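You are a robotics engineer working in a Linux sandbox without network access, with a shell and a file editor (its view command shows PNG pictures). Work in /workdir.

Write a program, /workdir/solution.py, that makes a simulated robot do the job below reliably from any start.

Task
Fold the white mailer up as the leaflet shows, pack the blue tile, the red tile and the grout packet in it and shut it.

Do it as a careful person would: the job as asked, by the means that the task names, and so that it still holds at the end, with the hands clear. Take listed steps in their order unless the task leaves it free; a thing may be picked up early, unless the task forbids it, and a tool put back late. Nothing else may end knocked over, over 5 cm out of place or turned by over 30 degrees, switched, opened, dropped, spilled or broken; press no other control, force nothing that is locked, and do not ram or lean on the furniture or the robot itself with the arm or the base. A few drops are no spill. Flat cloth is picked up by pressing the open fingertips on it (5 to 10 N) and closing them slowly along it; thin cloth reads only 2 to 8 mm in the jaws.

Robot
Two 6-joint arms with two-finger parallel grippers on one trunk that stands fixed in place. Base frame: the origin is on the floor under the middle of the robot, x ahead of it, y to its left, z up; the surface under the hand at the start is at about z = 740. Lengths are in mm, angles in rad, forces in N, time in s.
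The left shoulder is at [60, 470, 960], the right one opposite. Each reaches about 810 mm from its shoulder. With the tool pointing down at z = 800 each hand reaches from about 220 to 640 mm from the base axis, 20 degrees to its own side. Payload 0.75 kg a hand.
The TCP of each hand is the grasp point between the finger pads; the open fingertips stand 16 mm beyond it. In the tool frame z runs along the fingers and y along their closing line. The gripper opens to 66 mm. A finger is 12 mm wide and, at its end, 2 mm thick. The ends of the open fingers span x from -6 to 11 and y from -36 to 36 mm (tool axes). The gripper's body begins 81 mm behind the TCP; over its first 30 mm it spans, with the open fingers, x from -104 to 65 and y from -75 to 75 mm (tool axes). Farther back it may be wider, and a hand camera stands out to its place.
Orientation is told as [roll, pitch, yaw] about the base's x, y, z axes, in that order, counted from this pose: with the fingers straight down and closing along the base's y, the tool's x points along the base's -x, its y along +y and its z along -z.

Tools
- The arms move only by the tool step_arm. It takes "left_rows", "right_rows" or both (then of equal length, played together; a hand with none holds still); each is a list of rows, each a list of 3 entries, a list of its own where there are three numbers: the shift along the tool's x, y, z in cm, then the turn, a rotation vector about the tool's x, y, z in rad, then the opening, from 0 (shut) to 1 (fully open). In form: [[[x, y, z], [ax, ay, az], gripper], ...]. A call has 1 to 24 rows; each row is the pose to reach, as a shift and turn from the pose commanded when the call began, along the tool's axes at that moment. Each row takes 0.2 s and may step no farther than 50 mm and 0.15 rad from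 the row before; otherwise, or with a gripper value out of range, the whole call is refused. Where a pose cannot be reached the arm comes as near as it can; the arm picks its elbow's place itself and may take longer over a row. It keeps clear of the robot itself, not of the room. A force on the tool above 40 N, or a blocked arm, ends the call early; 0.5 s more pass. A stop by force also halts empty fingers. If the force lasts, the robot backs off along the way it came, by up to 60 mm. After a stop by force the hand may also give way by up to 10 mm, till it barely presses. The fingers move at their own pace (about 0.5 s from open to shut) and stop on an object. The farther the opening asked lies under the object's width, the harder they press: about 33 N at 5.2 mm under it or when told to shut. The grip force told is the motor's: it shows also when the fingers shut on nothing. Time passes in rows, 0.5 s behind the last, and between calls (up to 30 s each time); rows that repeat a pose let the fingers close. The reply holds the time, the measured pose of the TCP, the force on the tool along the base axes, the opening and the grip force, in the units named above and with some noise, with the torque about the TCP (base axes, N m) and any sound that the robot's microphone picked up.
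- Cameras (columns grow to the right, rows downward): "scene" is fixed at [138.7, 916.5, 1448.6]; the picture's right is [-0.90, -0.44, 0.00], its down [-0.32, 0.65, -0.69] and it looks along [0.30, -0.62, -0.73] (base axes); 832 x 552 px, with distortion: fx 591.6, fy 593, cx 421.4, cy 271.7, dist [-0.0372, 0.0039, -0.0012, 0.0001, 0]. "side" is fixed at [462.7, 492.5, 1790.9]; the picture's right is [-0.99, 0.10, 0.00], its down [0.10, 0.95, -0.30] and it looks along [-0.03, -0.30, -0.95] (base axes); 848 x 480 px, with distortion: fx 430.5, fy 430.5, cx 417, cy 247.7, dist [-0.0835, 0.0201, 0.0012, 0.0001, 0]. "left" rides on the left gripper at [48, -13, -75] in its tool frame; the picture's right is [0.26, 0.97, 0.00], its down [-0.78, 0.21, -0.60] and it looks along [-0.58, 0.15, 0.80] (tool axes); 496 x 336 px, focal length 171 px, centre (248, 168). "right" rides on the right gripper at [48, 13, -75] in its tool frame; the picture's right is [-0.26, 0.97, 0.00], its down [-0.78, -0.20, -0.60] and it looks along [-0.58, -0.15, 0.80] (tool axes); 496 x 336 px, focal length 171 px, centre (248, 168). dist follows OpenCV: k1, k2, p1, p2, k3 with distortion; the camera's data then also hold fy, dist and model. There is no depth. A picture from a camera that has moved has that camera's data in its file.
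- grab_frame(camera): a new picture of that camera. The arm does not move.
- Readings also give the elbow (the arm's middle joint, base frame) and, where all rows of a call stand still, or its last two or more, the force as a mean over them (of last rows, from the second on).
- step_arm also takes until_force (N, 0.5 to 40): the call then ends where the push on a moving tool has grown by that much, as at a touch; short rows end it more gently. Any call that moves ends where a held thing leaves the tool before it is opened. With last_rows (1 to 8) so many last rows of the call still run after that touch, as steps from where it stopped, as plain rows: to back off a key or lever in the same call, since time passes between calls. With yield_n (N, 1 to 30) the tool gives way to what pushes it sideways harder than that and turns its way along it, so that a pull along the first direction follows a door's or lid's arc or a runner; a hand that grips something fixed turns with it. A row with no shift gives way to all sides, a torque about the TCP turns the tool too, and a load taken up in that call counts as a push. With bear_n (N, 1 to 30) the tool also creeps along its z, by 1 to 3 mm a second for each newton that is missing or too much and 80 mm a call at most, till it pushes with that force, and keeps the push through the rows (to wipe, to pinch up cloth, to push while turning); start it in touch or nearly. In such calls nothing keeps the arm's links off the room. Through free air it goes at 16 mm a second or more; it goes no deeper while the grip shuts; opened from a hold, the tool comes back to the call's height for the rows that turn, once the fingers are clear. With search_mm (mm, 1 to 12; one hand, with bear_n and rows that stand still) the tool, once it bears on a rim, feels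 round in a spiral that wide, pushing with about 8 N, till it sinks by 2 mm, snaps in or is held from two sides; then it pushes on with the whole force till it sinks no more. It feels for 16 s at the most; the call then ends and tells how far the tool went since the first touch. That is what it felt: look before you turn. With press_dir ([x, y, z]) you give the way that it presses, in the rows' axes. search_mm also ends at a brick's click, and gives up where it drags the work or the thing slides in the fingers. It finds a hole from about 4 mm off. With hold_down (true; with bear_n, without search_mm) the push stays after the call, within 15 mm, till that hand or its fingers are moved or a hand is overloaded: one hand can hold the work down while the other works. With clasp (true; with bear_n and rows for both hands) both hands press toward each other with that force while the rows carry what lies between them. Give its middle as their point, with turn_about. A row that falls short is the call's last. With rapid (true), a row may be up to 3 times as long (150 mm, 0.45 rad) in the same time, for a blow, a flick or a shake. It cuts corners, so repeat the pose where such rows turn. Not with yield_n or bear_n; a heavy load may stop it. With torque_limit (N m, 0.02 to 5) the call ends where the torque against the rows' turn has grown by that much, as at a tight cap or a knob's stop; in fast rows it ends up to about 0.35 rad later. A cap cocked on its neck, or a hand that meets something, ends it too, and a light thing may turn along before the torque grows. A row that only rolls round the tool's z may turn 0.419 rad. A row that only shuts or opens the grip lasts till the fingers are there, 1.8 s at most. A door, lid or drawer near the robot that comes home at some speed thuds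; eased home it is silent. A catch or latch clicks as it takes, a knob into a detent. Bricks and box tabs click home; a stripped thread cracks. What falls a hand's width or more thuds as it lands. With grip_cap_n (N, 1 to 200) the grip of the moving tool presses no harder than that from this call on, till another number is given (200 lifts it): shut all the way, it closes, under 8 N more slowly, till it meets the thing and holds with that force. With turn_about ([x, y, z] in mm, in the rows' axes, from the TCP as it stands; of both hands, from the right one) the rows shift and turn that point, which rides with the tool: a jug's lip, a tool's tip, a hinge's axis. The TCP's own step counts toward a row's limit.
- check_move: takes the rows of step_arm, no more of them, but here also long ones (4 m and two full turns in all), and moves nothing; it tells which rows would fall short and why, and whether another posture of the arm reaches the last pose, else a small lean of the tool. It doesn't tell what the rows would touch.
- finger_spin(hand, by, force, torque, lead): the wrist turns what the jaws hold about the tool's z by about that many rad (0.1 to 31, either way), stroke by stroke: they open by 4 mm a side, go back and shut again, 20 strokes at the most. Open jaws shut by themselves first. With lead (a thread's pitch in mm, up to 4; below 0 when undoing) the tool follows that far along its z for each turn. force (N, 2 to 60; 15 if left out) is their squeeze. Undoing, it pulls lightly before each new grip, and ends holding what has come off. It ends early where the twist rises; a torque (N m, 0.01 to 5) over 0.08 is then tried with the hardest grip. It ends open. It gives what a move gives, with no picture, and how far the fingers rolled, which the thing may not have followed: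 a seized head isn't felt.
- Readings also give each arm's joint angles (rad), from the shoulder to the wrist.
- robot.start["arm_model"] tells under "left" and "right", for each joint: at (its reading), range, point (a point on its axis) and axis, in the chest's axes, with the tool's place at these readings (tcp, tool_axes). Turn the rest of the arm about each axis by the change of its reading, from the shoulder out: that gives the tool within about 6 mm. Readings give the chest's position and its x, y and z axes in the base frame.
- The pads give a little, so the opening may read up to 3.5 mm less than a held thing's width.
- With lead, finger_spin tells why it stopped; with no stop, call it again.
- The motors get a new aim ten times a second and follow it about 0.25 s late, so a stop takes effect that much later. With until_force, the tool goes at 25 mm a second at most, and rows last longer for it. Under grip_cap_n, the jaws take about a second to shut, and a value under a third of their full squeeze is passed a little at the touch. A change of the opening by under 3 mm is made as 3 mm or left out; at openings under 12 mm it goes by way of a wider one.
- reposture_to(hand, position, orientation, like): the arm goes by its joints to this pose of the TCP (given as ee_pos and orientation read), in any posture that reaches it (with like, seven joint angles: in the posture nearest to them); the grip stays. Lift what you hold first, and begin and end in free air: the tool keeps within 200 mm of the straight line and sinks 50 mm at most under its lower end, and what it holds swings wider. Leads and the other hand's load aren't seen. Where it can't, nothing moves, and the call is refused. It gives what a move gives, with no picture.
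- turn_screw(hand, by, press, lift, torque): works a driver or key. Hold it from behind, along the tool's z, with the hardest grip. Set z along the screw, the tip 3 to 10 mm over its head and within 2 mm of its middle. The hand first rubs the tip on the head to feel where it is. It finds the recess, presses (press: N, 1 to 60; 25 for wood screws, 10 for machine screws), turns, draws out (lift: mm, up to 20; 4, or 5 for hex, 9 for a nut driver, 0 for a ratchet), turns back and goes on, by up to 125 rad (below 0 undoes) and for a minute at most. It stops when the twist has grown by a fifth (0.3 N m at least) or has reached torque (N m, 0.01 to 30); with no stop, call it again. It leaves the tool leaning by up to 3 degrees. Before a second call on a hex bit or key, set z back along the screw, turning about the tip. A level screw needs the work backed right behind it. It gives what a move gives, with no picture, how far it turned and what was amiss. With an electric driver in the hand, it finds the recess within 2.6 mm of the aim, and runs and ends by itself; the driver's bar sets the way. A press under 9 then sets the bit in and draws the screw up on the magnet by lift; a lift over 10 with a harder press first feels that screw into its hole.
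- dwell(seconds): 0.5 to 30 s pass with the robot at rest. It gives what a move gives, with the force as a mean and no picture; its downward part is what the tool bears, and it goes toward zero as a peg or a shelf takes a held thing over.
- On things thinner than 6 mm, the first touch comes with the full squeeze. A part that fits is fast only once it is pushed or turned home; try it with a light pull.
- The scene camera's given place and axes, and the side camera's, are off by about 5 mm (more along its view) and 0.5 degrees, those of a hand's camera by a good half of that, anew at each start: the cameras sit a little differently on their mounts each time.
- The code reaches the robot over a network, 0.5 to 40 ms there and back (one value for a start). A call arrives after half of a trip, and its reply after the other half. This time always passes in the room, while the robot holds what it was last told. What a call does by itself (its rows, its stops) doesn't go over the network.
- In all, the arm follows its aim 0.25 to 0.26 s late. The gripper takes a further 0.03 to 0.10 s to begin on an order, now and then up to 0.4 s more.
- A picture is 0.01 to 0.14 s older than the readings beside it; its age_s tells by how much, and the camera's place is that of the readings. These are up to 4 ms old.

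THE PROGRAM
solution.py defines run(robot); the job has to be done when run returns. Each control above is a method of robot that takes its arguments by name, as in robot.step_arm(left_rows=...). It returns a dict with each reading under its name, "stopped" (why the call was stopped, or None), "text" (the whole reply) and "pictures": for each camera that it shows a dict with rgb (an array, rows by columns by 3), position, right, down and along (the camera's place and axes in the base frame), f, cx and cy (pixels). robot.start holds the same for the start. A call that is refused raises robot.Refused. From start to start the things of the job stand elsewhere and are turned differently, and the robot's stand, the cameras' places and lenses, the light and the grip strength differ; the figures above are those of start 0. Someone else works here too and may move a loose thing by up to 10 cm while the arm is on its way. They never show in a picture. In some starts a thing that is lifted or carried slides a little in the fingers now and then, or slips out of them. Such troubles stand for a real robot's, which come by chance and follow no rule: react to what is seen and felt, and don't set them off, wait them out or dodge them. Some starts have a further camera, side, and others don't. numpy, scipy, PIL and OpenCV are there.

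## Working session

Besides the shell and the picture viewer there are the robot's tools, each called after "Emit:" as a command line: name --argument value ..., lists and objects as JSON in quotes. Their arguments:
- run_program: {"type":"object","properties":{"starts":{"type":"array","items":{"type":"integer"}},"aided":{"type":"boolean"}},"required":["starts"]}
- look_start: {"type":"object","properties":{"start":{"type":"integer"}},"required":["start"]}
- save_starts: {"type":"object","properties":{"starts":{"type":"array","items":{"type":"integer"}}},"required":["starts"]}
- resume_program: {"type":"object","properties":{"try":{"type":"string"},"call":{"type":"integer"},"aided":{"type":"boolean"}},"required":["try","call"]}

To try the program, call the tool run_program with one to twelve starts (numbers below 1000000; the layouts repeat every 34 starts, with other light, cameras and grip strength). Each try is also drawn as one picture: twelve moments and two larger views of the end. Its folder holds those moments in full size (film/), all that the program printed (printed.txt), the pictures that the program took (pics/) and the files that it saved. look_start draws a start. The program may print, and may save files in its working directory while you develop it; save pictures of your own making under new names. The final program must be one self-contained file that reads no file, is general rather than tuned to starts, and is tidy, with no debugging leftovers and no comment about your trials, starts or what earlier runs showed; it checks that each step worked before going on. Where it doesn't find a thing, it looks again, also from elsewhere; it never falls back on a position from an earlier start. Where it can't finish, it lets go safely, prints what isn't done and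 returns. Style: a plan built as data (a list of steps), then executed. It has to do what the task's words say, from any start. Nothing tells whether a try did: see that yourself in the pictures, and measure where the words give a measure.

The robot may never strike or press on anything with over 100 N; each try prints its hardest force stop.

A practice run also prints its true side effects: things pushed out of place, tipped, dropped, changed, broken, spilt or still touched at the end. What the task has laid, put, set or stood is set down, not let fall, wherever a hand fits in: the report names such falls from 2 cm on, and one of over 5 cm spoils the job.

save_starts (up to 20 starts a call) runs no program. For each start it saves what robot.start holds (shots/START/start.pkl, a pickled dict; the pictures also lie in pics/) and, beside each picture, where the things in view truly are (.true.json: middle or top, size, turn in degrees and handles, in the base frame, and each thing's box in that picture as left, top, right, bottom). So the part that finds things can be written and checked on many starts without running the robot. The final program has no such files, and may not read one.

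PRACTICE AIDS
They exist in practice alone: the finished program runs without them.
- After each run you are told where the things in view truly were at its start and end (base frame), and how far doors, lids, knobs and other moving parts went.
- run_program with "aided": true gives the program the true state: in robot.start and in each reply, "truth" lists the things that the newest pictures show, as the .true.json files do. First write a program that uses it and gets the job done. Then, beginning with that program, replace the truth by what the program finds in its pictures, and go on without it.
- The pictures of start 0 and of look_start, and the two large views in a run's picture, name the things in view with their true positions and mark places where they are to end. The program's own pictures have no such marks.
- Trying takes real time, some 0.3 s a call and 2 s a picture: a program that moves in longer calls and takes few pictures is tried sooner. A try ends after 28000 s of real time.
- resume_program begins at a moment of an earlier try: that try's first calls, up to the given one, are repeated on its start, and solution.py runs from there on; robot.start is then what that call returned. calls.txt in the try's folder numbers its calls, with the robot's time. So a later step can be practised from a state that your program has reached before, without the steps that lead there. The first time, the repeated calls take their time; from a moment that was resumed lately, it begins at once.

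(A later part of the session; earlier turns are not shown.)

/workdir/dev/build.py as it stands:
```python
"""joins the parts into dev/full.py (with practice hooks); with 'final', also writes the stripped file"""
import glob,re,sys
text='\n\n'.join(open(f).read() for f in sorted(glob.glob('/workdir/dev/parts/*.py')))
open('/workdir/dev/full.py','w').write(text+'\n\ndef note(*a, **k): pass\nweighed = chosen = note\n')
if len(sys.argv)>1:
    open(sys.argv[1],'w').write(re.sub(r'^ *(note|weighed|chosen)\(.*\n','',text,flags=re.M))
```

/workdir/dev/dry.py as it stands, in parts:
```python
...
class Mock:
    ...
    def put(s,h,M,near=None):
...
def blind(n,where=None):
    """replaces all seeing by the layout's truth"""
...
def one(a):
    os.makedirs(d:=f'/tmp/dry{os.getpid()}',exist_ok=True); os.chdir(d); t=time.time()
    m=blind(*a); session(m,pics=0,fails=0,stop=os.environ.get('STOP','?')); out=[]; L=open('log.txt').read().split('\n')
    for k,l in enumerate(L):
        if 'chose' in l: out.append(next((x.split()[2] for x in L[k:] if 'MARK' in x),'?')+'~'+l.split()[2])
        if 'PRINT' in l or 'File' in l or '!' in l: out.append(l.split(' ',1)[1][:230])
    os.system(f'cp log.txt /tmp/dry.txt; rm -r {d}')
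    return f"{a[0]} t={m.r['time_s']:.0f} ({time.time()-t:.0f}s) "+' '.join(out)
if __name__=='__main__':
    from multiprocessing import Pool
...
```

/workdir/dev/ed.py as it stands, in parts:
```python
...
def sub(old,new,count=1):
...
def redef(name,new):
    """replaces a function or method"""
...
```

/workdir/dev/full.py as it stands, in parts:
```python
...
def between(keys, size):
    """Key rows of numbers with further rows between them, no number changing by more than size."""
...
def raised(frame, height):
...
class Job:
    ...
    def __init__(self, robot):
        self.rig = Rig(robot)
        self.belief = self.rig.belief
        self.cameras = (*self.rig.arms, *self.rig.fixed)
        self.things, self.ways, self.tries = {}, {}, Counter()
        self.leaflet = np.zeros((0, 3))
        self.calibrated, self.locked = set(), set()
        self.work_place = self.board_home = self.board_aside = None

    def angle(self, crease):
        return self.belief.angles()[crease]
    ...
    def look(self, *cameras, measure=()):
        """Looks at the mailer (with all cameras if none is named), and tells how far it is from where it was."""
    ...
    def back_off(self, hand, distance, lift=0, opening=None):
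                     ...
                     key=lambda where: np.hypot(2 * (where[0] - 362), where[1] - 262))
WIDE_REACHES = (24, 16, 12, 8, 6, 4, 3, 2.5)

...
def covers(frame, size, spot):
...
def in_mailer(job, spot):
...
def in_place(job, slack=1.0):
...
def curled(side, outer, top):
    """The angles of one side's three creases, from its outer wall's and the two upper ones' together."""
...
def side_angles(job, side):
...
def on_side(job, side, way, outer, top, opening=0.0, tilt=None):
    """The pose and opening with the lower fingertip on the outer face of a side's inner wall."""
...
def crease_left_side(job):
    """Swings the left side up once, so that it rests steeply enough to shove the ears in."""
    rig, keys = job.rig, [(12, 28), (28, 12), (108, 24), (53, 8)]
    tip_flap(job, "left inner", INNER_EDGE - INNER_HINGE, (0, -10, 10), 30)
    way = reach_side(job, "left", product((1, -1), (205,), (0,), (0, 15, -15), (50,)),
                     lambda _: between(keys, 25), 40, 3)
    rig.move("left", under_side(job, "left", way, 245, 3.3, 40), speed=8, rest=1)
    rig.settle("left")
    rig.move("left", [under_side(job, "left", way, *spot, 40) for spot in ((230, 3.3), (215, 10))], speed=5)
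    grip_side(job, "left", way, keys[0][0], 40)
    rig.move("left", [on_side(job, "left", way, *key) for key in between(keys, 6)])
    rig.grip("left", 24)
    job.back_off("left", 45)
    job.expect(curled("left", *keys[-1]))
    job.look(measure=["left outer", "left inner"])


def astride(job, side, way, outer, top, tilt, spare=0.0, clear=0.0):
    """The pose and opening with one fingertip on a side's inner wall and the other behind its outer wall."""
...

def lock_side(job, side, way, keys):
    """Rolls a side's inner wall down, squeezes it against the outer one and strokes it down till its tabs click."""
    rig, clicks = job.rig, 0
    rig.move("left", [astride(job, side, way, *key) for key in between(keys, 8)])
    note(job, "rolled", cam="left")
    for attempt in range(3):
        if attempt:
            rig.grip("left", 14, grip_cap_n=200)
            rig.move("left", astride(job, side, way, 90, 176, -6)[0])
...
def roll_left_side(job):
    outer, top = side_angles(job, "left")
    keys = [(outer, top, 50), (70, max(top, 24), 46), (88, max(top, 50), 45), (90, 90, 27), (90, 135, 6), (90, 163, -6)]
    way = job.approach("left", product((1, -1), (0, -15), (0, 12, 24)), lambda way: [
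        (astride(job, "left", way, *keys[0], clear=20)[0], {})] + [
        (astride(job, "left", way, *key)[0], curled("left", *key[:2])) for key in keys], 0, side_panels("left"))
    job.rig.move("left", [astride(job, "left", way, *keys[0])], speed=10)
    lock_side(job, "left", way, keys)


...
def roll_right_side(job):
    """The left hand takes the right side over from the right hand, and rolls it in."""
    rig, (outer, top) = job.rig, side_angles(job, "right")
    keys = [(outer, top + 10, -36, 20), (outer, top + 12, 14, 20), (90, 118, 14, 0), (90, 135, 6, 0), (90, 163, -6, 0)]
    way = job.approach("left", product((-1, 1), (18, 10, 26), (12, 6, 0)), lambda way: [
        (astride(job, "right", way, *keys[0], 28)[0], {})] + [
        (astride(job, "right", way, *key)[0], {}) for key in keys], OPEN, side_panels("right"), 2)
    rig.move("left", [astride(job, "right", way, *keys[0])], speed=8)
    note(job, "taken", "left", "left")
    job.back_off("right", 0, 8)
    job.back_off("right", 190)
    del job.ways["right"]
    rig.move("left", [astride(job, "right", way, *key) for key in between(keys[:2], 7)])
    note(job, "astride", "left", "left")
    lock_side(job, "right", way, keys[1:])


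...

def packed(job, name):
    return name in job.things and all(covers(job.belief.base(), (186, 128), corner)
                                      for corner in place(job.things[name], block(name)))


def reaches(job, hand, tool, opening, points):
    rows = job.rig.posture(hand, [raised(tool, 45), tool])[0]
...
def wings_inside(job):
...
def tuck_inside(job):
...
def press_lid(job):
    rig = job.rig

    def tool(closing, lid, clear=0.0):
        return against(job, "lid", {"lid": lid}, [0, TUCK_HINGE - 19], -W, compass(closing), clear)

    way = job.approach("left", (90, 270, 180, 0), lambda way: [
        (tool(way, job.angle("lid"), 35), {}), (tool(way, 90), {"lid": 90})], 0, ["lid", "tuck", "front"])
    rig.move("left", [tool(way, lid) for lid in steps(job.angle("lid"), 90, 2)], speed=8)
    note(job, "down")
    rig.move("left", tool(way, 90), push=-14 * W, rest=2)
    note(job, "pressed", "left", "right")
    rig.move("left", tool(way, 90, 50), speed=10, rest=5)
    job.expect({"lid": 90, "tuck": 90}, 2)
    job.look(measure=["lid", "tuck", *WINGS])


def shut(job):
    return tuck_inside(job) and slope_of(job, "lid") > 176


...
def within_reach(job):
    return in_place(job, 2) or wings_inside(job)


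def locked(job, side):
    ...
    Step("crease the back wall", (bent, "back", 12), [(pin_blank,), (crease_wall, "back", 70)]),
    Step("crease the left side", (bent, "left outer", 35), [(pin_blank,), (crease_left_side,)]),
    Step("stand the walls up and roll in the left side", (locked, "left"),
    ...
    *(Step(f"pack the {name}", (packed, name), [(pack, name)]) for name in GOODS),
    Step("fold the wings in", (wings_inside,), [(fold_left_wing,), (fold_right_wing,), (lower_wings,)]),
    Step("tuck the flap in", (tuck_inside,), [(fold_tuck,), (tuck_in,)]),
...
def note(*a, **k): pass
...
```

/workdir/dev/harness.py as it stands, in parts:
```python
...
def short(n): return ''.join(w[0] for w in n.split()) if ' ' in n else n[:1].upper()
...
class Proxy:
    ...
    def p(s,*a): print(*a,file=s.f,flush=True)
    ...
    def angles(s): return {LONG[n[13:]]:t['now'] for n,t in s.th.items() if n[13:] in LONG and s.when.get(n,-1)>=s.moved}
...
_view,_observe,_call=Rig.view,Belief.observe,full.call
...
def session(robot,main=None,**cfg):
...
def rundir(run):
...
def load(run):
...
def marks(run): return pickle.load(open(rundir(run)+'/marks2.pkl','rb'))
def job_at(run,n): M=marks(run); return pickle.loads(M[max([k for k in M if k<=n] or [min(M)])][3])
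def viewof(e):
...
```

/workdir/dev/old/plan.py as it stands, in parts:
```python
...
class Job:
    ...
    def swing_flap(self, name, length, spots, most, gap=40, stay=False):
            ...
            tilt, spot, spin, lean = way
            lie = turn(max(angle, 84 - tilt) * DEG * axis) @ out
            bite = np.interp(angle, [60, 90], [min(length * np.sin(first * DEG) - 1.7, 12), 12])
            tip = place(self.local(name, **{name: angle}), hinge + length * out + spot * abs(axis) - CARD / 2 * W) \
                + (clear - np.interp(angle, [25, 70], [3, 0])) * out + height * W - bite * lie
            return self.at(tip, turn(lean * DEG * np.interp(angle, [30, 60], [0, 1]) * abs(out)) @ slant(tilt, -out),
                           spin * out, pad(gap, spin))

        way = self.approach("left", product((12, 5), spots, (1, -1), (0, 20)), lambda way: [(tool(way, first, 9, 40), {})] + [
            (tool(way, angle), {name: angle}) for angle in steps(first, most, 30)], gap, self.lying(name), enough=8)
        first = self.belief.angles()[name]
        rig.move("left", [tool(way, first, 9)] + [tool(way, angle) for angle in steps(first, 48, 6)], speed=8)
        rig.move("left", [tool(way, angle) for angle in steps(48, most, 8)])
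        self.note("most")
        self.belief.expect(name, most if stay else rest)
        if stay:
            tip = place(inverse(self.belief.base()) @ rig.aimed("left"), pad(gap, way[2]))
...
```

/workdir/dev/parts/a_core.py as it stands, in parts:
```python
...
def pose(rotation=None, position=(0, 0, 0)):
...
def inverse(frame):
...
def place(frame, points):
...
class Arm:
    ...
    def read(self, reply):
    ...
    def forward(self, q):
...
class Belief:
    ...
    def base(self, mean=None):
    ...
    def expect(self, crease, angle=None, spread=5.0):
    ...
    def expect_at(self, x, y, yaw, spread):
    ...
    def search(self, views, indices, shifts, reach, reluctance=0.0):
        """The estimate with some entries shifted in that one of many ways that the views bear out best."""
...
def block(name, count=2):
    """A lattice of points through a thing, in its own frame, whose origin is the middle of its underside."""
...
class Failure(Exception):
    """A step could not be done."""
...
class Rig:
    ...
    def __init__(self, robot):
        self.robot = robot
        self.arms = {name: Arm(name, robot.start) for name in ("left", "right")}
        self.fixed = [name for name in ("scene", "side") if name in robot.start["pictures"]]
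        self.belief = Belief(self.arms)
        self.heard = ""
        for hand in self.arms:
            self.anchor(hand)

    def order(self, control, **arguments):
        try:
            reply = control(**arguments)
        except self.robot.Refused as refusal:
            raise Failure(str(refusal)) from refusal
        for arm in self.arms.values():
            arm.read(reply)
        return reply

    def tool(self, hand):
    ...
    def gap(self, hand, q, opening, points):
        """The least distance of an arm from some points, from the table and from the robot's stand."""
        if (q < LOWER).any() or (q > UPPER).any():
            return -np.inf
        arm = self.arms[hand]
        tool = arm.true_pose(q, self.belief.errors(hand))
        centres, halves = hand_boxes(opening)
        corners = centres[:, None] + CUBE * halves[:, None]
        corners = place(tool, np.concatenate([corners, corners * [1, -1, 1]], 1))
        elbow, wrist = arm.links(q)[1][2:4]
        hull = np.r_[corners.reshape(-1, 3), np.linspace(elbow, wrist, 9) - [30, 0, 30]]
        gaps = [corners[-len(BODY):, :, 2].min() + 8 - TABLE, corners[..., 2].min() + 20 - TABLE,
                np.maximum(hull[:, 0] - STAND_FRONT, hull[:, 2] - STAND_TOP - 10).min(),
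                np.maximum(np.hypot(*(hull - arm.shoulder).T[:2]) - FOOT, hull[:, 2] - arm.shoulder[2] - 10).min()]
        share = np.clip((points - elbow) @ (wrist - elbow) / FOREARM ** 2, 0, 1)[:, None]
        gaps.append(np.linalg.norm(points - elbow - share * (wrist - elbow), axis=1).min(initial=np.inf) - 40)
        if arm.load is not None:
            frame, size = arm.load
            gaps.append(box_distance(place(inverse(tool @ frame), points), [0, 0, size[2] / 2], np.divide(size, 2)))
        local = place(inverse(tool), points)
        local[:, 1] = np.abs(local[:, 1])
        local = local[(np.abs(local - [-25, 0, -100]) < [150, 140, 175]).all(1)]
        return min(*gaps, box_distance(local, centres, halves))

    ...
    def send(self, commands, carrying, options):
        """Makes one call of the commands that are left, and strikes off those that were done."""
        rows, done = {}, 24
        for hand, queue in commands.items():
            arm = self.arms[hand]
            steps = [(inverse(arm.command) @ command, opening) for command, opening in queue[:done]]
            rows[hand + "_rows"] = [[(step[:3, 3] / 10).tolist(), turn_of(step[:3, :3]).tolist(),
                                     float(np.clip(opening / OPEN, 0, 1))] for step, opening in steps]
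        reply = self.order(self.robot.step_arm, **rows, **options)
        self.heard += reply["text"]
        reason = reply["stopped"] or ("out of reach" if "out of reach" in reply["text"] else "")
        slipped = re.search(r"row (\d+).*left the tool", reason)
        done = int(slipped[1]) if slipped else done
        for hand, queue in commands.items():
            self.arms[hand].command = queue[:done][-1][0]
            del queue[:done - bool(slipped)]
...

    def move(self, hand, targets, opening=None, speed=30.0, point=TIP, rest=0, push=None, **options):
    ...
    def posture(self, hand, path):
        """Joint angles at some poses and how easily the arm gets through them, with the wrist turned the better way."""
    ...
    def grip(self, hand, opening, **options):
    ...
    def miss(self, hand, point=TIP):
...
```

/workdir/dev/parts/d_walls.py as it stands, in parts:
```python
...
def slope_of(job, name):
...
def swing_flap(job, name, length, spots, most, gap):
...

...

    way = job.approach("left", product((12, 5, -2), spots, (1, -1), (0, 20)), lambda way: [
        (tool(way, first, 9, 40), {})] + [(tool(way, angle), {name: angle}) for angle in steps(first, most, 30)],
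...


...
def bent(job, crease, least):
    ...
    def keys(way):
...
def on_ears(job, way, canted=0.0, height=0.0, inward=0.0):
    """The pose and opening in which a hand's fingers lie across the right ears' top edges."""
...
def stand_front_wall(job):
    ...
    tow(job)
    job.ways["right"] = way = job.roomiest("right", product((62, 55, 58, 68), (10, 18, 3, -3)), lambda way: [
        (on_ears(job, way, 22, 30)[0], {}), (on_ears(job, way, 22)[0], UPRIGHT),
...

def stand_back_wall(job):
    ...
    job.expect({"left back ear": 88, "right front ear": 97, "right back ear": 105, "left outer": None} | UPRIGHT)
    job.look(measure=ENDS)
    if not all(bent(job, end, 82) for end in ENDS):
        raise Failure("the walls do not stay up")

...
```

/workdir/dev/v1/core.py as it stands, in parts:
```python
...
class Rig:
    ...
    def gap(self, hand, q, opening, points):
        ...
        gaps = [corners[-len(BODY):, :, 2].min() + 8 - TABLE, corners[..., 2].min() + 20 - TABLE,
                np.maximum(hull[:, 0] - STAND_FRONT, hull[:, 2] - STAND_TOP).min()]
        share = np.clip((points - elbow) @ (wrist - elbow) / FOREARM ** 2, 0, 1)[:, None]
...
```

```bash
cd /workdir/dev; python3 - <<'E'
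from ed import *
sub("np.maximum(hull[:, 0] - STAND_FRONT, hull[:, 2] - STAND_TOP).min()","np.maximum(hull[:, 0] - STAND_FRONT, hull[:, 2] - STAND_TOP - 10).min()")
sub('product((12, 5), spots, (1, -1), (0, 20))','product((12, 5, -2), spots, (1, -1), (0, 20))')
E
cat > region2.py <<'E'
"""blind runs from a mark with the mailer at other places: region2.py RUN:START CALL xs ys yaws  (env STOP)"""
from dry import *
def one(where):
    n=int(rundir(sys.argv[1]).rsplit('start',1)[1]); name,ij,t,blob,th=marks(sys.argv[1])[int(sys.argv[2])]; job=pickle.loads(blob)
    os.makedirs(d:=f'/tmp/dry{os.getpid()}',exist_ok=True); os.chdir(d); m=blind(n%34); m.A=copy.deepcopy(job.rig.arms)
    inside=[g for g in GOODS if g in job.things and in_mailer(job,job.things[g][:2,3])]; B=job.belief.base()
    job.work_place=np.multiply(where,[1,1,DEG]); job.belief.expect_at(*job.work_place,1); full.in_place=lambda *a:True
    for g in inside: job.things[g]=job.belief.base()@inverse(B)@job.things[g]
    job.true=dict(job.things)
    for h,a in job.rig.arms.items(): a.aim=a.q=job.rig.posture(h,[PARKED[h]])[0][0]; a.command=a.forward(a.q); m.put(h,a.command,a.q)
    m.r['time_s']=t; m.start=dict(m.r)
    def resumed(robot): job.rig.robot=harness.H; return job,ij
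    harness.resumed=resumed; session(m,pics=0,fails=0,choices=1,stop=os.environ.get('STOP','?')); L=open('log.txt').read(); os.system(f'rm -r {d}')
    bad=re.search(r'(PRINT|File).* < (\w+):\d+',L)
    return ''.join(w[0] for w in bad[2].split('_')) if bad else str(min(map(int,re.findall(r'chose (\d+)',L))))
if __name__=='__main__':
    from multiprocessing import Pool
    X,Y,A=map(eval,sys.argv[3:6])
    with Pool(2,maxtasksperchild=1) as p: R=dict(zip(K:=list(product(X,Y,A)),p.map(one,K,1)))
    print('yaws',A,'xs',X)
    for y in Y: print(y,' | '.join(' '.join('%4s'%R[x,y,a] for x in X) for a in A))
E
time python3 region2.py 68:3 473 "(335,355,375)" "(210,235,260,285,300)" "(-100,-94,-88)"
```

```text
Could not fold the wings in: the right hand has no room to work
Could not fold the wings in: the right hand has no room to work
Could not fold the wings in: the right hand has no room to work
Could not fold the wings in: the right hand has no room to work
Could not fold the wings in: the left hand has no room to work
Could not fold the wings in: the right hand has no room to work
Could not fold the wings in: the right hand has no room to work
Could not fold the wings in: the right hand has no room to work
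Could not tuck the flap in: the left arm cannot reach that far
Could not fold the wings in: the right hand has no room to work
Could not fold the wings in: the right hand has no room to work
Could not fold the wings in: the right hand has no room to work
Could not fold the wings in: the right hand has no room to work
yaws (-100, -94, -88) xs (335, 355, 375)
210  frw   11   11 |    7   11   11 |   11   11   11
235  frw   11   11 |    7   11   10 |   11   10   13
260  frw   11   ti |    7   11   10 |   10   13   12
285  frw  frw  frw |    7   11    9 |   12   12   12
300  flw  frw  frw |    1  frw  frw |   10   12  frw
real	0m25.563s
user	0m49.163s
sys	0m0.638s
```

```bash
cd /workdir/dev; python3 - <<'E'
from harness import *
for r,n in (('68:5',243),('68:32',247),('68:3',250),('68:21',240)):
    job=job_at(r,n); print(job.ways,on_ears(job,job.ways['right'])[1],end=' ')
    job=job_at(r,n-12); print(on_ears(job,job.ways['right'])[1],job.angle('right front ear'))
E
grep -h " in R" ../runs/068_start*/log.txt | cut -c1-130
```

```text
{'right': (68, 18)} 58.35079542136325 59.60324263227964 73.47384006556017
{'right': (68, 18)} 58.544225851151005 59.65536921741661 74.52158781505331
{'right': (68, 18)} 58.49848261981024 59.932728352221154 72.25945787343667
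{'right': (68, 18)} 58.48607041965028 59.679261154124426 71.9681954398483
270 in R [67  7 65] miss [-2.1  1.3  1.5] g 59.4 F [14 -3 28] | rfe=94 rbe=101
261 in R [68 11 66] miss [-3.2 -2.7  0.4] g 59.8 F [16 -6 29] | rfe=94 lfe=84 rbe=103 lo=15
234 in R [67  9 66] miss [-3.2 -1.7  0.2] g 59.5 F [15 -4 27] | rbe=102 rfe=93
237 in R [68 10 66] miss [-2.8 -2.2  0.6] g 59.6 F [17 -6 29] | rbe=102 rfe=94
241 in R [65  4 64] miss [-0.8  4.5  2.1] g 59.5 F [13 -2 29] | rbe=102 rfe=99
237 in R [68  9 65] miss [-3.3 -1.4  1.2] g 59.7 F [14 -5 26] | rfe=95 rbe=102
```

```bash
cd /workdir/dev; python3 - <<'E'
from ed import *
redef('lock_side','''
def seat_side(job, side, way):
    """Squeezes a side's inner wall against the outer one and works it down; tells whether its tabs clicked."""
    rig, clicks = job.rig, job.rig.clicks

    def rocked(tilt):
        tool = astride(job, side, way, 90, 180, tilt)[0]
        return pose(None, place(rig.tool("left"), TIP) - place(tool, TIP)) @ tool

    rig.move("left", [astride(job, side, way, 90, *key)[0] for key in ((166, -6), (169, -2), (174, 3), (180, 6))],
             0, rest=2)
    for attempt in range(3):
        if attempt:
            rig.grip("left", 13, grip_cap_n=200)
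            rig.move("left", astride(job, side, way, 90, 180, 6)[0], rest=1)
            rig.grip("left", 0)
        note(job, "squeezed", cam="left")
        if rig.arms["left"].width < 3:
            raise Failure(f"the {side} side is not between the fingers")
        rig.move("left", upright := rocked(-5), 0, 4)
        note(job, "rocked", cam="left")
        if rig.clicks < clicks + 2:
            rig.move("left", raised(upright, -7), 0, 3, rest=2, push=-15 * W, grip_cap_n=8)
            note(job, "seated", cam="left")
            rig.move("left", rig.tool("left"), 0)
        if rig.clicks >= clicks + 2:
            return True
    return False


def lock_side(job, side, way, keys):
    """Rolls a side's inner wall down and seats its tabs in the floor."""
    job.rig.move("left", [astride(job, side, way, *key) for key in between(keys, 8)])
    note(job, "rolled", cam="left")
    clicked = seat_side(job, side, way)
    job.rig.grip("left", 30, grip_cap_n=200)
    job.back_off("left", 85)
    job.expect(curled(side, 90, 180) | {f"{side} {end} ear": 90 for end in ENDS}, 1)
    job.expect(UPRIGHT, 3)
    job.look(measure=[side + " inner"] if clicked else 2 * [side + " outer", side + " inner"])
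    if sum(side_angles(job, side)) < 255:
        raise Failure(f"the {side} side does not stay rolled in")
    job.expect(curled(side, 90, 180), 1)
    job.locked.add(side)
''')
sub('''        self.heard = ""
        for hand in self.arms:''','''        self.clicks = 0
        for hand in self.arms:''')
sub('''        self.heard = ""\n''','')
sub('''        self.heard += reply["text"]\n''','')
sub('''            arm.read(reply)
        return reply''','''            arm.read(reply)
        self.clicks += reply["text"].count("click")
        return reply''')
sub('''    outer, top = side_angles(job, "left")
    keys''','''    """The right fingers spread the walls a little, for the left hand to roll the left side in between them."""
    job.rig.grip("right", min(job.rig.arms["right"].opening + 4.5, OPEN), push={"right": -16 * W})
    outer, top = side_angles(job, "left")
    keys''')
sub("(62, 55, 58, 68), (10, 18, 3, -3))","(62, 55, 58, 68), (18, 12, 24))")
sub("(28, 12), (108, 24), (53, 8)]","(28, 12), (128, 20), (62, 8)]")
sub('''    rig.move("left", [on_side(job, "left", way, *key) for key in between(keys, 6)])
''','''    for stroke in keys[:-1], keys[-2:]:
        rig.move("left", [on_side(job, "left", way, *key) for key in between(stroke, 6)])
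        note(job, "swung", cam="right")
''')
sub('''    job.look(measure=ENDS)
    if not all(bent(job, end, 82) for end in ENDS):
        raise Failure("the walls do not stay up")''','''    job.look(measure=[*ENDS, "left outer"])
    if not (all(bent(job, end, 82) for end in ENDS) and bent(job, "left outer", 30)):
        raise Failure("the walls do not stay up")''')
sub('(bent, "left outer", 35)','(bent, "left outer", 42)')
# box place
sub('WIDE_REACHES = ','BOX_PLACE = (358, 264, -92 * DEG)\nWIDE_REACHES = ')
sub('''    lock_side(job, "right", way, keys[1:])''','''    lock_side(job, "right", way, keys[1:])
    job.work_place = BOX_PLACE''')
sub('return in_place(job, 2) or wings_inside(job)','return in_place(job, 3.5 if locked(job, "right") else 2) or wings_inside(job)')
sub('''    Step("fold the wings in"''','''    Step("set the packed box straight", (within_reach,), [(slide_mailer,)]),
    Step("fold the wings in"''')
redef('packed','''
def packed(job, name):
    """Whether a thing lies in the box, clear of where the wings and the tuck come down."""
    return name in job.things and all(covers(job.belief.base() @ pose(None, 5 * V), (168, 122), corner)
                                      for corner in place(job.things[name], block(name)))
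''')
E
STOP=roll_left python3 dry.py "(3,18,20,26)" | grep -v ^Could; cat v_look.py | head -30
```

```text
3 t=411 (9s) 
18 t=410 (11s) !shove [  30. -106.] crease_left_side~3
20 t=419 (9s) 
26 t=434 (10s) !shove [ -2. -65.]cat: v_look.py: No such file or directory
```

```bash
cd /workdir/dev; python3 - <<'E'
from ed import *
sub('''    rig.move("left", tool(way, 90), push=-14 * W, rest=2)
    note(job, "pressed", "left", "right")
''','''    rig.move("left", tool(way, 90), push=-14 * W * (rig.miss("left")[2] > -6), rest=2)
    note(job, "pressed", "left", "right")
    job.lid_home = rig.miss("left")[2] > -3
''')
sub('return tuck_inside(job) and slope_of(job, "lid") > 176','return job.lid_home and tuck_inside(job) and slope_of(job, "lid") > 175')
sub('''        self.work_place = self.board_home = self.board_aside = None
''','''        self.work_place = self.board_home = self.board_aside = None
        self.lid_home = False
''')
E
cat > relook.py <<'E'
# relook.py RUN:START CALL "creases expr" : observes again with the logged views of a look
from harness import *
import harness
def again(run,n,creases):
    L=load(run); k=max(i for i,e in enumerate(L) if e['n']<=n); E=[L[k]]
    while L[k-1]['n']==E[0]['n']-1 and L[k-1]['tag'] in('look','<listcomp>'): k-=1; E.insert(0,L[k])
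    job=job_at(run,n); b=job.belief; b.mean=E[0]['mean'].copy(); b.cov=np.diag(E[0]['cov']); t=time.time()
    ok=harness._observe(b,[viewof(e) for e in E],creases)
    A={}; [A.update(e['angles']) for e in E]
    print(run,n,ok,'%d/%d %.1fs'%(b.matched.sum(),b.seen.sum(),time.time()-t),' '.join(f'{short(k)}~{v:.0f}/{A[k]:.0f}' for k,v in b.angles().items() if k in A and (abs(v-A[k])>5 or k in creases)))
if __name__=='__main__':
    for a in sys.argv[2:]: r,n=a.rsplit(':',1); again(r,int(n),eval(sys.argv[1]))
E
python3 relook.py "2*['left outer','left inner']" 68:21:284 68:32:291 68:5:287 66:26:367 68:3:271
```

```text
68:21 284 True 818/995 2.2s lo~45/50 lr~89/40 li~89/72
68:32 291 True 679/852 2.1s lo~47/49 lr~56/39 li~56/73
68:5 287 True 724/853 1.9s rbe~103/109 lo~85/85 lr~63/46 li~63/79
66:26 367 True 746/845 2.0s lo~89/90 li~89/92
68:3 271 True 729/834 1.9s lo~89/90 li~90/92
```

```bash
cd /workdir; cat > dev/exp.py <<'E'
from harness import *
def run(robot): session(robot,fails=0)
E
```

```text
(no output)
```

Emit:
run_program --starts '[5,20,21,32,1,16]' --aided true

```text
start 5: the program ran to its end; ended at 888 s after 562 calls; force stops 0; side effects: none; picture: runs/069_start5/film.png
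truly, at the start (base frame, mm): white mailer middle [388.0, 224.0, 741.0], turned -92.0 degrees; blue tile middle [483.0, -228.0, 757.0], turned -29.0 degrees; white mailer inside top [392.0, 223.0, 742.0], turned -92.0 degrees; red tile middle [528.0, -156.0, 757.0], turned -29.0 degrees; grout packet middle [572.0, -84.0, 758.0], turned -34.0 degrees; sample board middle [528.0, -156.0, 744.0], turned -31.0 degrees; white mailer right inner wall middle [380.0, 22.0, 741.0], turned to 0.0 degrees (shut 90.0, open 0.0); white mailer right front ear middle [290.0, 106.0, 741.0], turned to -0.0 degrees (shut 90.0, open 0.0); white mailer front wall middle [293.0, 227.0, 741.0], turned to 0.0 degrees (shut 90.0, open 0.0); white mailer right outer wall middle [383.0, 94.0, 741.0], turned to 0.0 degrees (shut 90.0, open 0.0); white mailer right wall top middle [381.0, 57.0, 741.0], turned to 0.0 degrees (shut 90.0, open 0.0); white mailer right back ear middle [477.0, 99.0, 741.0], turned to 0.0 degrees (shut 90.0, open 0.0); white mailer back wall middle [483.0, 220.0, 741.0], turned to -0.0 degrees (shut 90.0, open 0.0); white mailer left front ear middle [299.0, 348.0, 741.0], turned to -0.0 degrees (shut 90.0, open 0.0); white mailer left outer wall middle [392.0, 353.0, 741.0], turned to -0.0 degrees (shut 90.0, open 0.0); white mailer left wall top middle [394.0, 390.0, 741.0], turned to 0.0 degrees (shut 90.0, open 0.0)
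truly, at the end (base frame, mm): white mailer left wall top middle [357.0, 363.0, 809.0], turned to 87.9 degrees (shut 90.0, open 0.0); white mailer left outer wall middle [357.0, 366.0, 775.0], turned to 89.6 degrees (shut 90.0, open 0.0); white mailer left lid wing middle [356.0, 358.0, 781.0], turned to 88.5 degrees (shut 90.0, open 0.0); white mailer left inner wall middle [357.0, 361.0, 776.0], turned to 92.1 degrees (shut 90.0, open 0.0); white mailer lid middle [358.0, 270.0, 807.0], turned to 90.8 degrees (shut 90.0, open 0.0); white mailer front wall middle [297.0, 269.0, 775.0], turned to 89.2 degrees (shut 90.0, open 0.0); white mailer tuck flap middle [299.0, 269.0, 774.0], turned to 88.8 degrees (shut 90.0, open 0.0); white mailer back wall middle [419.0, 271.0, 775.0], turned to 91.1 degrees (shut 90.0, open 0.0); sample board middle [527.0, -156.0, 744.0], turned -31.0 degrees; white mailer right wall top middle [360.0, 176.0, 809.0], turned to 87.1 degrees (shut 90.0, open 0.0); white mailer right inner wall middle [360.0, 179.0, 776.0], turned to 92.3 degrees (shut 90.0, open 0.0); white mailer right outer wall middle [360.0, 174.0, 775.0], turned to 89.6 degrees (shut 90.0, open 0.0)
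truly, parts that move: white mailer right inner wall turns from 90 (shut) to 0 (open) degrees: 0 at the start, 0 to 107.3 on the way, 92.3 at the end; white mailer right front ear turns from 90 (shut) to 0 (open) degrees: -0 at the start, -0 to 145.3 on the way, 89.6 at the end; white mailer front wall turns from 90 (shut) to 0 (open) degrees: 0 at the start, -0.3 to 91.8 on the way, 89.2 at the end; white mailer right outer wall turns from 90 (shut) to 0 (open) degrees: 0 at the start, -2.6 to 90.3 on the way, 89.6 at the end; white mailer right wall top turns from 90 (shut) to 0 (open) degrees: 0 at the start, -0.4 to 100.6 on the way, 87.1 at the end; white mailer right back ear turns from 90 (shut) to 0 (open) degrees: 0 at the start, 0 to 144.6 on the way, 89.5 at the end; white mailer back wall turns from 90 (shut) to 0 (open) degrees: -0 at the start, -0.1 to 91.6 on the way, 91.1 at the end; white mailer left front ear turns from 90 (shut) to 0 (open) degrees: -0 at the start, -0 to 146.3 on the way, 89.6 at the end

start 20: the program ran to its end; ended at 168 s after 132 calls; force stops 0; side effects: none; picture: runs/069_start20/film.png
truly, at the start (base frame, mm): white mailer middle [400.0, 218.0, 741.0], turned -62.0 degrees; blue tile middle [470.0, -253.0, 757.0], turned -61.0 degrees; white mailer inside top [403.0, 219.0, 742.0], turned -62.0 degrees; red tile middle [545.0, -214.0, 757.0], turned -61.0 degrees; grout packet middle [621.0, -175.0, 758.0], turned -66.0 degrees; white mailer right front ear middle [373.0, 67.0, 741.0], turned to -0.0 degrees (shut 90.0, open 0.0); white mailer front wall middle [316.0, 173.0, 741.0], turned to 0.0 degrees (shut 90.0, open 0.0); sample board middle [545.0, -214.0, 744.0], turned -63.0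 degrees; white mailer right outer wall middle [460.0, 103.0, 741.0], turned to 0.0 degrees (shut 90.0, open 0.0); white mailer right wall top middle [477.0, 70.0, 741.0], turned to 0.0 degrees (shut 90.0, open 0.0); white mailer right inner wall middle [494.0, 39.0, 741.0], turned to 0.0 degrees (shut 90.0, open 0.0); white mailer left front ear middle [261.0, 281.0, 741.0], turned to -0.0 degrees (shut 90.0, open 0.0); white mailer right back ear middle [539.0, 154.0, 741.0], turned to 0.0 degrees (shut 90.0, open 0.0); white mailer back wall middle [484.0, 262.0, 741.0], turned to -0.0 degrees (shut 90.0, open 0.0); white mailer left outer wall middle [339.0, 332.0, 741.0], turned to -0.0 degrees (shut 90.0, open 0.0); white mailer left wall top middle [322.0, 365.0, 741.0], turned to 0.0 degrees (shut 90.0, open 0.0)
truly, at the end (base frame, mm): white mailer middle [486.0, 149.0, 741.0], turned -49.0 degrees; blue tile middle [470.0, -253.0, 757.0], turned -61.0 degrees; white mailer inside top [489.0, 151.0, 742.0], turned -49.0 degrees; red tile middle [545.0, -214.0, 757.0], turned -61.0 degrees; grout packet middle [621.0, -175.0, 758.0], turned -66.0 degrees; white mailer left front ear middle [336.0, 179.0, 741.0], turned to 0.0 degrees (shut 90.0, open 0.0); white mailer left outer wall middle [401.0, 247.0, 741.0], turned to 0.0 degrees (shut 90.0, open 0.0); white mailer left wall top middle [377.0, 274.0, 741.0], turned to 0.0 degrees (shut 90.0, open 0.0); white mailer front wall middle [414.0, 87.0, 741.0], turned to -0.0 degrees (shut 90.0, open 0.0); white mailer left inner wall middle [354.0, 302.0, 741.0], turned to 0.0 degrees (shut 90.0, open 0.0); white mailer left back ear middle [478.0, 301.0, 741.0], turned to 0.0 degrees (shut 90.0, open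 0.0); white mailer back wall middle [558.0, 211.0, 741.0], turned to -0.0 degrees (shut 90.0, open 0.0); white mailer right front ear middle [494.0, -4.0, 741.0], turned to 0.0 degrees (shut 90.0, open 0.0); white mailer right outer wall middle [571.0, 50.0, 741.0], turned to -0.0 degrees (shut 90.0, open 0.0); white mailer left lid wing middle [556.0, 359.0, 741.0], turned to 0.1 degrees (shut 90.0, open 0.0); white mailer right wall top middle [594.0, 23.0, 741.0], turned to 0.0 degrees (shut 90.0, open 0.0)
truly, parts that move: white mailer right front ear turns from 90 (shut) to 0 (open) degrees: -0 at the start, -0 to -0 on the way, 0 at the end; white mailer front wall turns from 90 (shut) to 0 (open) degrees: 0 at the start, 0 to 0 on the way, -0 at the end; white mailer right outer wall turns from 90 (shut) to 0 (open) degrees: 0 at the start, 0 to 0 on the way, -0 at the end; white mailer right wall top turns from 90 (shut) to 0 (open) degrees: 0 at the start, 0 to 0 on the way, 0 at the end; white mailer right inner wall turns from 90 (shut) to 0 (open) degrees: 0 at the start, 0 to 0 on the way, 0 at the end; white mailer left front ear turns from 90 (shut) to 0 (open) degrees: -0 at the start, -0 to 0.1 on the way, 0 at the end; white mailer right back ear turns from 90 (shut) to 0 (open) degrees: 0 at the start, 0 to 0 on the way, 0 at the end; white mailer back wall turns from 90 (shut) to 0 (open) degrees: -0 at the start, -0 to -0 on the way, -0 at the end
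Could not slide the mailer between the hands: the left front ear is not between the fingers

start 21: the program ran to its end; ended at 904 s after 614 calls; force stops 0; side effects: none; picture: runs/069_start21/film.png
truly, at the start (base frame, mm): white mailer middle [341.0, 223.0, 741.0], turned -127.0 degrees; blue tile middle [502.0, -246.0, 757.0], turned -14.0 degrees; white mailer inside top [344.0, 220.0, 742.0], turned -127.0 degrees; red tile middle [525.0, -164.0, 757.0], turned -14.0 degrees; grout packet middle [548.0, -83.0, 758.0], turned -19.0 degrees; white mailer back wall middle [416.0, 165.0, 741.0], turned to -0.0 degrees (shut 90.0, open 0.0); white mailer right lid wing middle [423.0, 17.0, 741.0], turned to 0.0 degrees (shut 90.0, open 0.0); white mailer front wall middle [266.0, 280.0, 741.0], turned to 0.0 degrees (shut 90.0, open 0.0); white mailer right back ear middle [342.0, 70.0, 741.0], turned to 0.0 degrees (shut 90.0, open 0.0); white mailer right outer wall middle [262.0, 119.0, 741.0], turned to 0.0 degrees (shut 90.0, open 0.0); white mailer left back ear middle [488.0, 262.0, 741.0], turned to 0.0 degrees (shut 90.0, open 0.0); white mailer left outer wall middle [420.0, 326.0, 741.0], turned to -0.0 degrees (shut 90.0, open 0.0); white mailer lid middle [491.0, 108.0, 741.0], turned to 0.0 degrees (shut 90.0, open 0.0); white mailer right wall top middle [240.0, 91.0, 741.0], turned to 0.0 degrees (shut 90.0, open 0.0); white mailer right front ear middle [193.0, 183.0, 741.0], turned to -0.0 degrees (shut 90.0, open 0.0); white mailer left wall top middle [442.0, 355.0, 741.0], turned to 0.0 degrees (shut 90.0, open 0.0)
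truly, at the end (base frame, mm): white mailer left wall top middle [355.0, 362.0, 809.0], turned to 88.4 degrees (shut 90.0, open 0.0); white mailer left outer wall middle [354.0, 364.0, 775.0], turned to 89.6 degrees (shut 90.0, open 0.0); white mailer left inner wall middle [355.0, 359.0, 776.0], turned to 91.8 degrees (shut 90.0, open 0.0); white mailer lid middle [356.0, 268.0, 807.0], turned to 90.8 degrees (shut 90.0, open 0.0); white mailer front wall middle [295.0, 267.0, 775.0], turned to 89.2 degrees (shut 90.0, open 0.0); white mailer tuck flap middle [297.0, 267.0, 774.0], turned to 88.8 degrees (shut 90.0, open 0.0); white mailer back wall middle [417.0, 269.0, 775.0], turned to 91.1 degrees (shut 90.0, open 0.0); sample board middle [525.0, -165.0, 744.0], turned -16.0 degrees; white mailer right wall top middle [358.0, 174.0, 809.0], turned to 87.3 degrees (shut 90.0, open 0.0); white mailer right lid wing middle [358.0, 180.0, 781.0], turned to 89.2 degrees (shut 90.0, open 0.0); white mailer right outer wall middle [358.0, 172.0, 775.0], turned to 89.6 degrees (shut 90.0, open 0.0)
truly, parts that move: white mailer back wall turns from 90 (shut) to 0 (open) degrees: -0 at the start, -0.1 to 91.1 on the way, 91.1 at the end; white mailer right lid wing turns from 90 (shut) to 0 (open) degrees: 0 at the start, 0 to 93.2 on the way, 89.2 at the end; white mailer front wall turns from 90 (shut) to 0 (open) degrees: 0 at the start, -0.1 to 91.7 on the way, 89.2 at the end; white mailer right back ear turns from 90 (shut) to 0 (open) degrees: 0 at the start, 0 to 143.1 on the way, 89.5 at the end; white mailer right outer wall turns from 90 (shut) to 0 (open) degrees: 0 at the start, -3.2 to 90.3 on the way, 89.6 at the end; white mailer left back ear turns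 from 90 (shut) to 0 (open) degrees: 0 at the start, 0 to 141.6 on the way, 89.5 at the end; white mailer left outer wall turns from 90 (shut) to 0 (open) degrees: -0 at the start, -0 to 127.3 on the way, 89.6 at the end; white mailer lid turns from 90 (shut) to 0 (open) degrees: 0 at the start, -76.9 to 90.9 on the way, 90.8 at the end

start 32: the program ran to its end; ended at 320 s after 207 calls; force stops 0; side effects: sample box right inner is still touched; picture: runs/069_start32/film.png
truly, at the start (base frame, mm): white mailer middle [385.0, 296.0, 741.0], turned -96.0 degrees; blue tile middle [348.0, -29.0, 757.0], turned -162.0 degrees; white mailer inside top [389.0, 295.0, 742.0], turned -96.0 degrees; red tile middle [372.0, -111.0, 757.0], turned -162.0 degrees; grout packet middle [395.0, -192.0, 758.0], turned -167.0 degrees; white mailer back wall middle [480.0, 286.0, 741.0], turned to -0.0 degrees (shut 90.0, open 0.0); sample board middle [372.0, -111.0, 744.0], turned -164.0 degrees; white mailer right outer wall middle [372.0, 166.0, 741.0], turned to 0.0 degrees (shut 90.0, open 0.0); white mailer front wall middle [291.0, 305.0, 741.0], turned to 0.0 degrees (shut 90.0, open 0.0); white mailer right back ear middle [466.0, 166.0, 741.0], turned to 0.0 degrees (shut 90.0, open 0.0); white mailer right wall top middle [369.0, 130.0, 741.0], turned to 0.0 degrees (shut 90.0, open 0.0); white mailer right front ear middle [280.0, 185.0, 741.0], turned to -0.0 degrees (shut 90.0, open 0.0); white mailer left outer wall middle [398.0, 425.0, 741.0], turned to -0.0 degrees (shut 90.0, open 0.0); white mailer left back ear middle [490.0, 407.0, 741.0], turned to 0.0 degrees (shut 90.0, open 0.0); white mailer right inner wall middle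 [365.0, 95.0, 741.0], turned to 0.0 degrees (shut 90.0, open 0.0); white mailer lid middle [573.0, 277.0, 741.0], turned to 0.0 degrees (shut 90.0, open 0.0)
truly, at the end (base frame, mm): white mailer middle [350.0, 280.0, 741.0], turned -94.0 degrees; blue tile middle [348.0, -29.0, 757.0], turned -162.0 degrees; white mailer inside top [354.0, 279.0, 742.0], turned -94.0 degrees; red tile middle [372.0, -111.0, 757.0], turned -162.0 degrees; grout packet middle [395.0, -192.0, 758.0], turned -167.0 degrees; white mailer right inner wall middle [337.0, 78.0, 741.0], turned to 0.1 degrees (shut 90.0, open 0.0); white mailer right wall top middle [339.0, 114.0, 741.0], turned to -0.1 degrees (shut 90.0, open 0.0); white mailer left inner wall middle [364.0, 481.0, 745.0], turned to 7.9 degrees (shut 90.0, open 0.0); white mailer left wall top middle [362.0, 446.0, 741.0], turned to -0.8 degrees (shut 90.0, open 0.0); white mailer right outer wall middle [341.0, 150.0, 741.0], turned to -0.0 degrees (shut 90.0, open 0.0); white mailer left outer wall middle [359.0, 409.0, 741.0], turned to 0.1 degrees (shut 90.0, open 0.0); white mailer left front ear middle [276.0, 386.0, 777.0], turned to 73.3 degrees (shut 90.0, open 0.0); white mailer left back ear middle [437.0, 375.0, 778.0], turned to 73.0 degrees (shut 90.0, open 0.0); white mailer right back ear middle [423.0, 173.0, 778.0], turned to 73.5 degrees (shut 90.0, open 0.0); white mailer right front ear middle [262.0, 184.0, 777.0], turned to 73.1 degrees (shut 90.0, open 0.0); sample board middle [372.0, -111.0, 744.0], turned -164.0 degrees
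truly, parts that move: white mailer back wall turns from 90 (shut) to 0 (open) degrees: -0 at the start, -0 to 69.1 on the way, 24.4 at the end; white mailer right outer wall turns from 90 (shut) to 0 (open) degrees: 0 at the start, -0.8 to 0.5 on the way, -0 at the end; white mailer front wall turns from 90 (shut) to 0 (open) degrees: 0 at the start, -0.6 to 25.4 on the way, 22 at the end; white mailer right back ear turns from 90 (shut) to 0 (open) degrees: 0 at the start, 0 to 144.7 on the way, 73.5 at the end; white mailer right wall top turns from 90 (shut) to 0 (open) degrees: 0 at the start, -0.2 to 0.2 on the way, -0.1 at the end; white mailer right front ear turns from 90 (shut) to 0 (open) degrees: -0 at the start, -0 to 143.5 on the way, 73.1 at the end; white mailer left outer wall turns from 90 (shut) to 0 (open) degrees: -0 at the start, -0 to 0.4 on the way, 0.1 at the end; white mailer left back ear turns from 90 (shut) to 0 (open) degrees: 0 at the start, 0 to 143.4 on the way, 73 at the end
Could not crease the left side: the left hand has no room to work

start 1: the program ran to its end; ended at 857 s after 565 calls; force stops 0; side effects: none; picture: runs/069_start1/film.png
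truly, at the start (base frame, mm): white mailer middle [390.0, 321.0, 741.0], turned -90.0 degrees; blue tile middle [459.0, 5.0, 757.0], turned -127.0 degrees; white mailer inside top [394.0, 321.0, 742.0], turned -90.0 degrees; red tile middle [525.0, -48.0, 757.0], turned -127.0 degrees; grout packet middle [591.0, -101.0, 758.0], turned -132.0 degrees; white mailer front wall middle [296.0, 321.0, 741.0], turned to 0.0 degrees (shut 90.0, open 0.0); white mailer right outer wall middle [390.0, 191.0, 741.0], turned to 0.0 degrees (shut 90.0, open 0.0); white mailer back wall middle [486.0, 320.0, 741.0], turned to -0.0 degrees (shut 90.0, open 0.0); white mailer right front ear middle [296.0, 201.0, 741.0], turned to -0.0 degrees (shut 90.0, open 0.0); white mailer right back ear middle [483.0, 200.0, 741.0], turned to 0.0 degrees (shut 90.0, open 0.0); white mailer right wall top middle [390.0, 155.0, 741.0], turned to 0.0 degrees (shut 90.0, open 0.0); white mailer left outer wall middle [391.0, 451.0, 741.0], turned to -0.0 degrees (shut 90.0, open 0.0); white mailer right inner wall middle [389.0, 119.0, 741.0], turned to 0.0 degrees (shut 90.0, open 0.0); white mailer left front ear middle [298.0, 442.0, 741.0], turned to -0.0 degrees (shut 90.0, open 0.0); white mailer left back ear middle [485.0, 441.0, 741.0], turned to 0.0 degrees (shut 90.0, open 0.0); white mailer lid middle [579.0, 320.0, 741.0], turned to 0.0 degrees (shut 90.0, open 0.0)
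truly, at the end (base frame, mm): white mailer left wall top middle [349.0, 358.0, 809.0], turned to 89.0 degrees (shut 90.0, open 0.0); white mailer left outer wall middle [349.0, 360.0, 775.0], turned to 89.6 degrees (shut 90.0, open 0.0); white mailer left lid wing middle [348.0, 352.0, 781.0], turned to 88.4 degrees (shut 90.0, open 0.0); white mailer left inner wall middle [349.0, 355.0, 776.0], turned to 91.1 degrees (shut 90.0, open 0.0); white mailer lid middle [351.0, 264.0, 807.0], turned to 90.8 degrees (shut 90.0, open 0.0); white mailer front wall middle [290.0, 262.0, 775.0], turned to 89.2 degrees (shut 90.0, open 0.0); white mailer tuck flap middle [292.0, 262.0, 774.0], turned to 88.8 degrees (shut 90.0, open 0.0); white mailer back wall middle [412.0, 266.0, 775.0], turned to 91.1 degrees (shut 90.0, open 0.0); white mailer right wall top middle [354.0, 170.0, 809.0], turned to 87.4 degrees (shut 90.0, open 0.0); white mailer right inner wall middle [354.0, 173.0, 776.0], turned to 92.4 degrees (shut 90.0, open 0.0); sample board middle [525.0, -48.0, 744.0], turned -129.0 degrees
truly, parts that move: white mailer front wall turns from 90 (shut) to 0 (open) degrees: 0 at the start, -0.3 to 91.8 on the way, 89.2 at the end; white mailer right outer wall turns from 90 (shut) to 0 (open) degrees: 0 at the start, -3.2 to 90.3 on the way, 89.6 at the end; white mailer back wall turns from 90 (shut) to 0 (open) degrees: -0 at the start, -0.1 to 91.7 on the way, 91.1 at the end; white mailer right front ear turns from 90 (shut) to 0 (open) degrees: -0 at the start, -0 to 145.3 on the way, 89.6 at the end; white mailer right back ear turns from 90 (shut) to 0 (open) degrees: 0 at the start, 0 to 145.2 on the way, 89.6 at the end; white mailer right wall top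 turns from 90 (shut) to 0 (open) degrees: 0 at the start, -0.3 to 100.3 on the way, 87.4 at the end; white mailer left outer wall turns from 90 (shut) to 0 (open) degrees: -0 at the start, -0 to 128.6 on the way, 89.6 at the end; white mailer right inner wall turns from 90 (shut) to 0 (open) degrees: 0 at the start, 0 to 105.8 on the way, 92.4 at the end

start 16: the program ran to its end; ended at 133 s after 98 calls; force stops 0; side effects: sample board was pushed out of place; picture: runs/069_start16/film.png
truly, at the start (base frame, mm): white mailer middle [448.0, 349.0, 741.0], turned -77.0 degrees; blue tile middle [400.0, 31.0, 757.0], turned 176.0 degrees; white mailer inside top [452.0, 350.0, 742.0], turned -77.0 degrees; red tile middle [391.0, -54.0, 757.0], turned 176.0 degrees; grout packet middle [383.0, -138.0, 758.0], turned 171.0 degrees; white mailer front wall middle [356.0, 328.0, 741.0], turned to 0.0 degrees (shut 90.0, open 0.0); white mailer right front ear middle [385.0, 210.0, 741.0], turned to -0.0 degrees (shut 90.0, open 0.0); white mailer left front ear middle [329.0, 446.0, 741.0], turned to -0.0 degrees (shut 90.0, open 0.0); white mailer right outer wall middle [478.0, 223.0, 741.0], turned to 0.0 degrees (shut 90.0, open 0.0); white mailer left outer wall middle [418.0, 476.0, 741.0], turned to -0.0 degrees (shut 90.0, open 0.0); white mailer back wall middle [540.0, 371.0, 741.0], turned to -0.0 degrees (shut 90.0, open 0.0); white mailer right wall top middle [486.0, 188.0, 741.0], turned to 0.0 degrees (shut 90.0, open 0.0); white mailer left wall top middle [410.0, 511.0, 741.0], turned to 0.0 degrees (shut 90.0, open 0.0); white mailer right back ear middle [567.0, 253.0, 741.0], turned to 0.0 degrees (shut 90.0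, open 0.0); white mailer left back ear middle [511.0, 488.0, 741.0], turned to 0.0 degrees (shut 90.0, open 0.0); white mailer right inner wall middle [494.0, 153.0, 741.0], turned to 0.0 degrees (shut 90.0, open 0.0)
truly, at the end (base frame, mm): white mailer middle [334.0, 268.0, 741.0], turned -97.0 degrees; blue tile middle [394.0, -28.0, 757.0], turned 175.0 degrees; white mailer inside top [338.0, 268.0, 742.0], turned -97.0 degrees; red tile middle [384.0, -112.0, 757.0], turned 175.0 degrees; grout packet middle [374.0, -197.0, 758.0], turned 170.0 degrees; white mailer left front ear middle [254.0, 392.0, 759.0], turned to 42.4 degrees (shut 90.0, open 0.0); white mailer left wall top middle [353.0, 434.0, 741.0], turned to -0.0 degrees (shut 90.0, open 0.0); white mailer left inner wall middle [357.0, 469.0, 741.0], turned to -0.0 degrees (shut 90.0, open 0.0); white mailer left outer wall middle [349.0, 398.0, 741.0], turned to 0.2 degrees (shut 90.0, open 0.0); white mailer front wall middle [240.0, 279.0, 741.0], turned to -0.0 degrees (shut 90.0, open 0.0); white mailer left back ear middle [441.0, 378.0, 741.0], turned to 0.4 degrees (shut 90.0, open 0.0); white mailer back wall middle [429.0, 258.0, 741.0], turned to -0.0 degrees (shut 90.0, open 0.0); sample board middle [384.0, -112.0, 744.0], turned 173.0 degrees; white mailer left lid wing middle [536.0, 360.0, 741.0], turned to 0.4 degrees (shut 90.0, open 0.0); white mailer right front ear middle [228.0, 159.0, 742.0], turned to 1.3 degrees (shut 90.0, open 0.0); white mailer right outer wall middle [319.0, 139.0, 741.0], turned to -0.0 degrees (shut 90.0, open 0.0)
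truly, parts that move: white mailer front wall turns from 90 (shut) to 0 (open) degrees: 0 at the start, -1 to 0 on the way, -0 at the end; white mailer right front ear turns from 90 (shut) to 0 (open) degrees: -0 at the start, -0 to 1.3 on the way, 1.3 at the end; white mailer left front ear turns from 90 (shut) to 0 (open) degrees: -0 at the start, -0 to 80.1 on the way, 42.4 at the end; white mailer right outer wall turns from 90 (shut) to 0 (open) degrees: 0 at the start, -0.1 to 0.1 on the way, -0 at the end; white mailer left outer wall turns from 90 (shut) to 0 (open) degrees: -0 at the start, -0 to 0.3 on the way, 0.2 at the end; white mailer back wall turns from 90 (shut) to 0 (open) degrees: -0 at the start, -0.1 to -0 on the way, -0 at the end; white mailer right wall top turns from 90 (shut) to 0 (open) degrees: 0 at the start, 0 to 0 on the way, 0 at the end; white mailer left wall top turns from 90 (shut) to 0 (open) degrees: 0 at the start, 0 to 0 on the way, -0 at the end
Could not slide the mailer between the hands: it did not come out as it should
```

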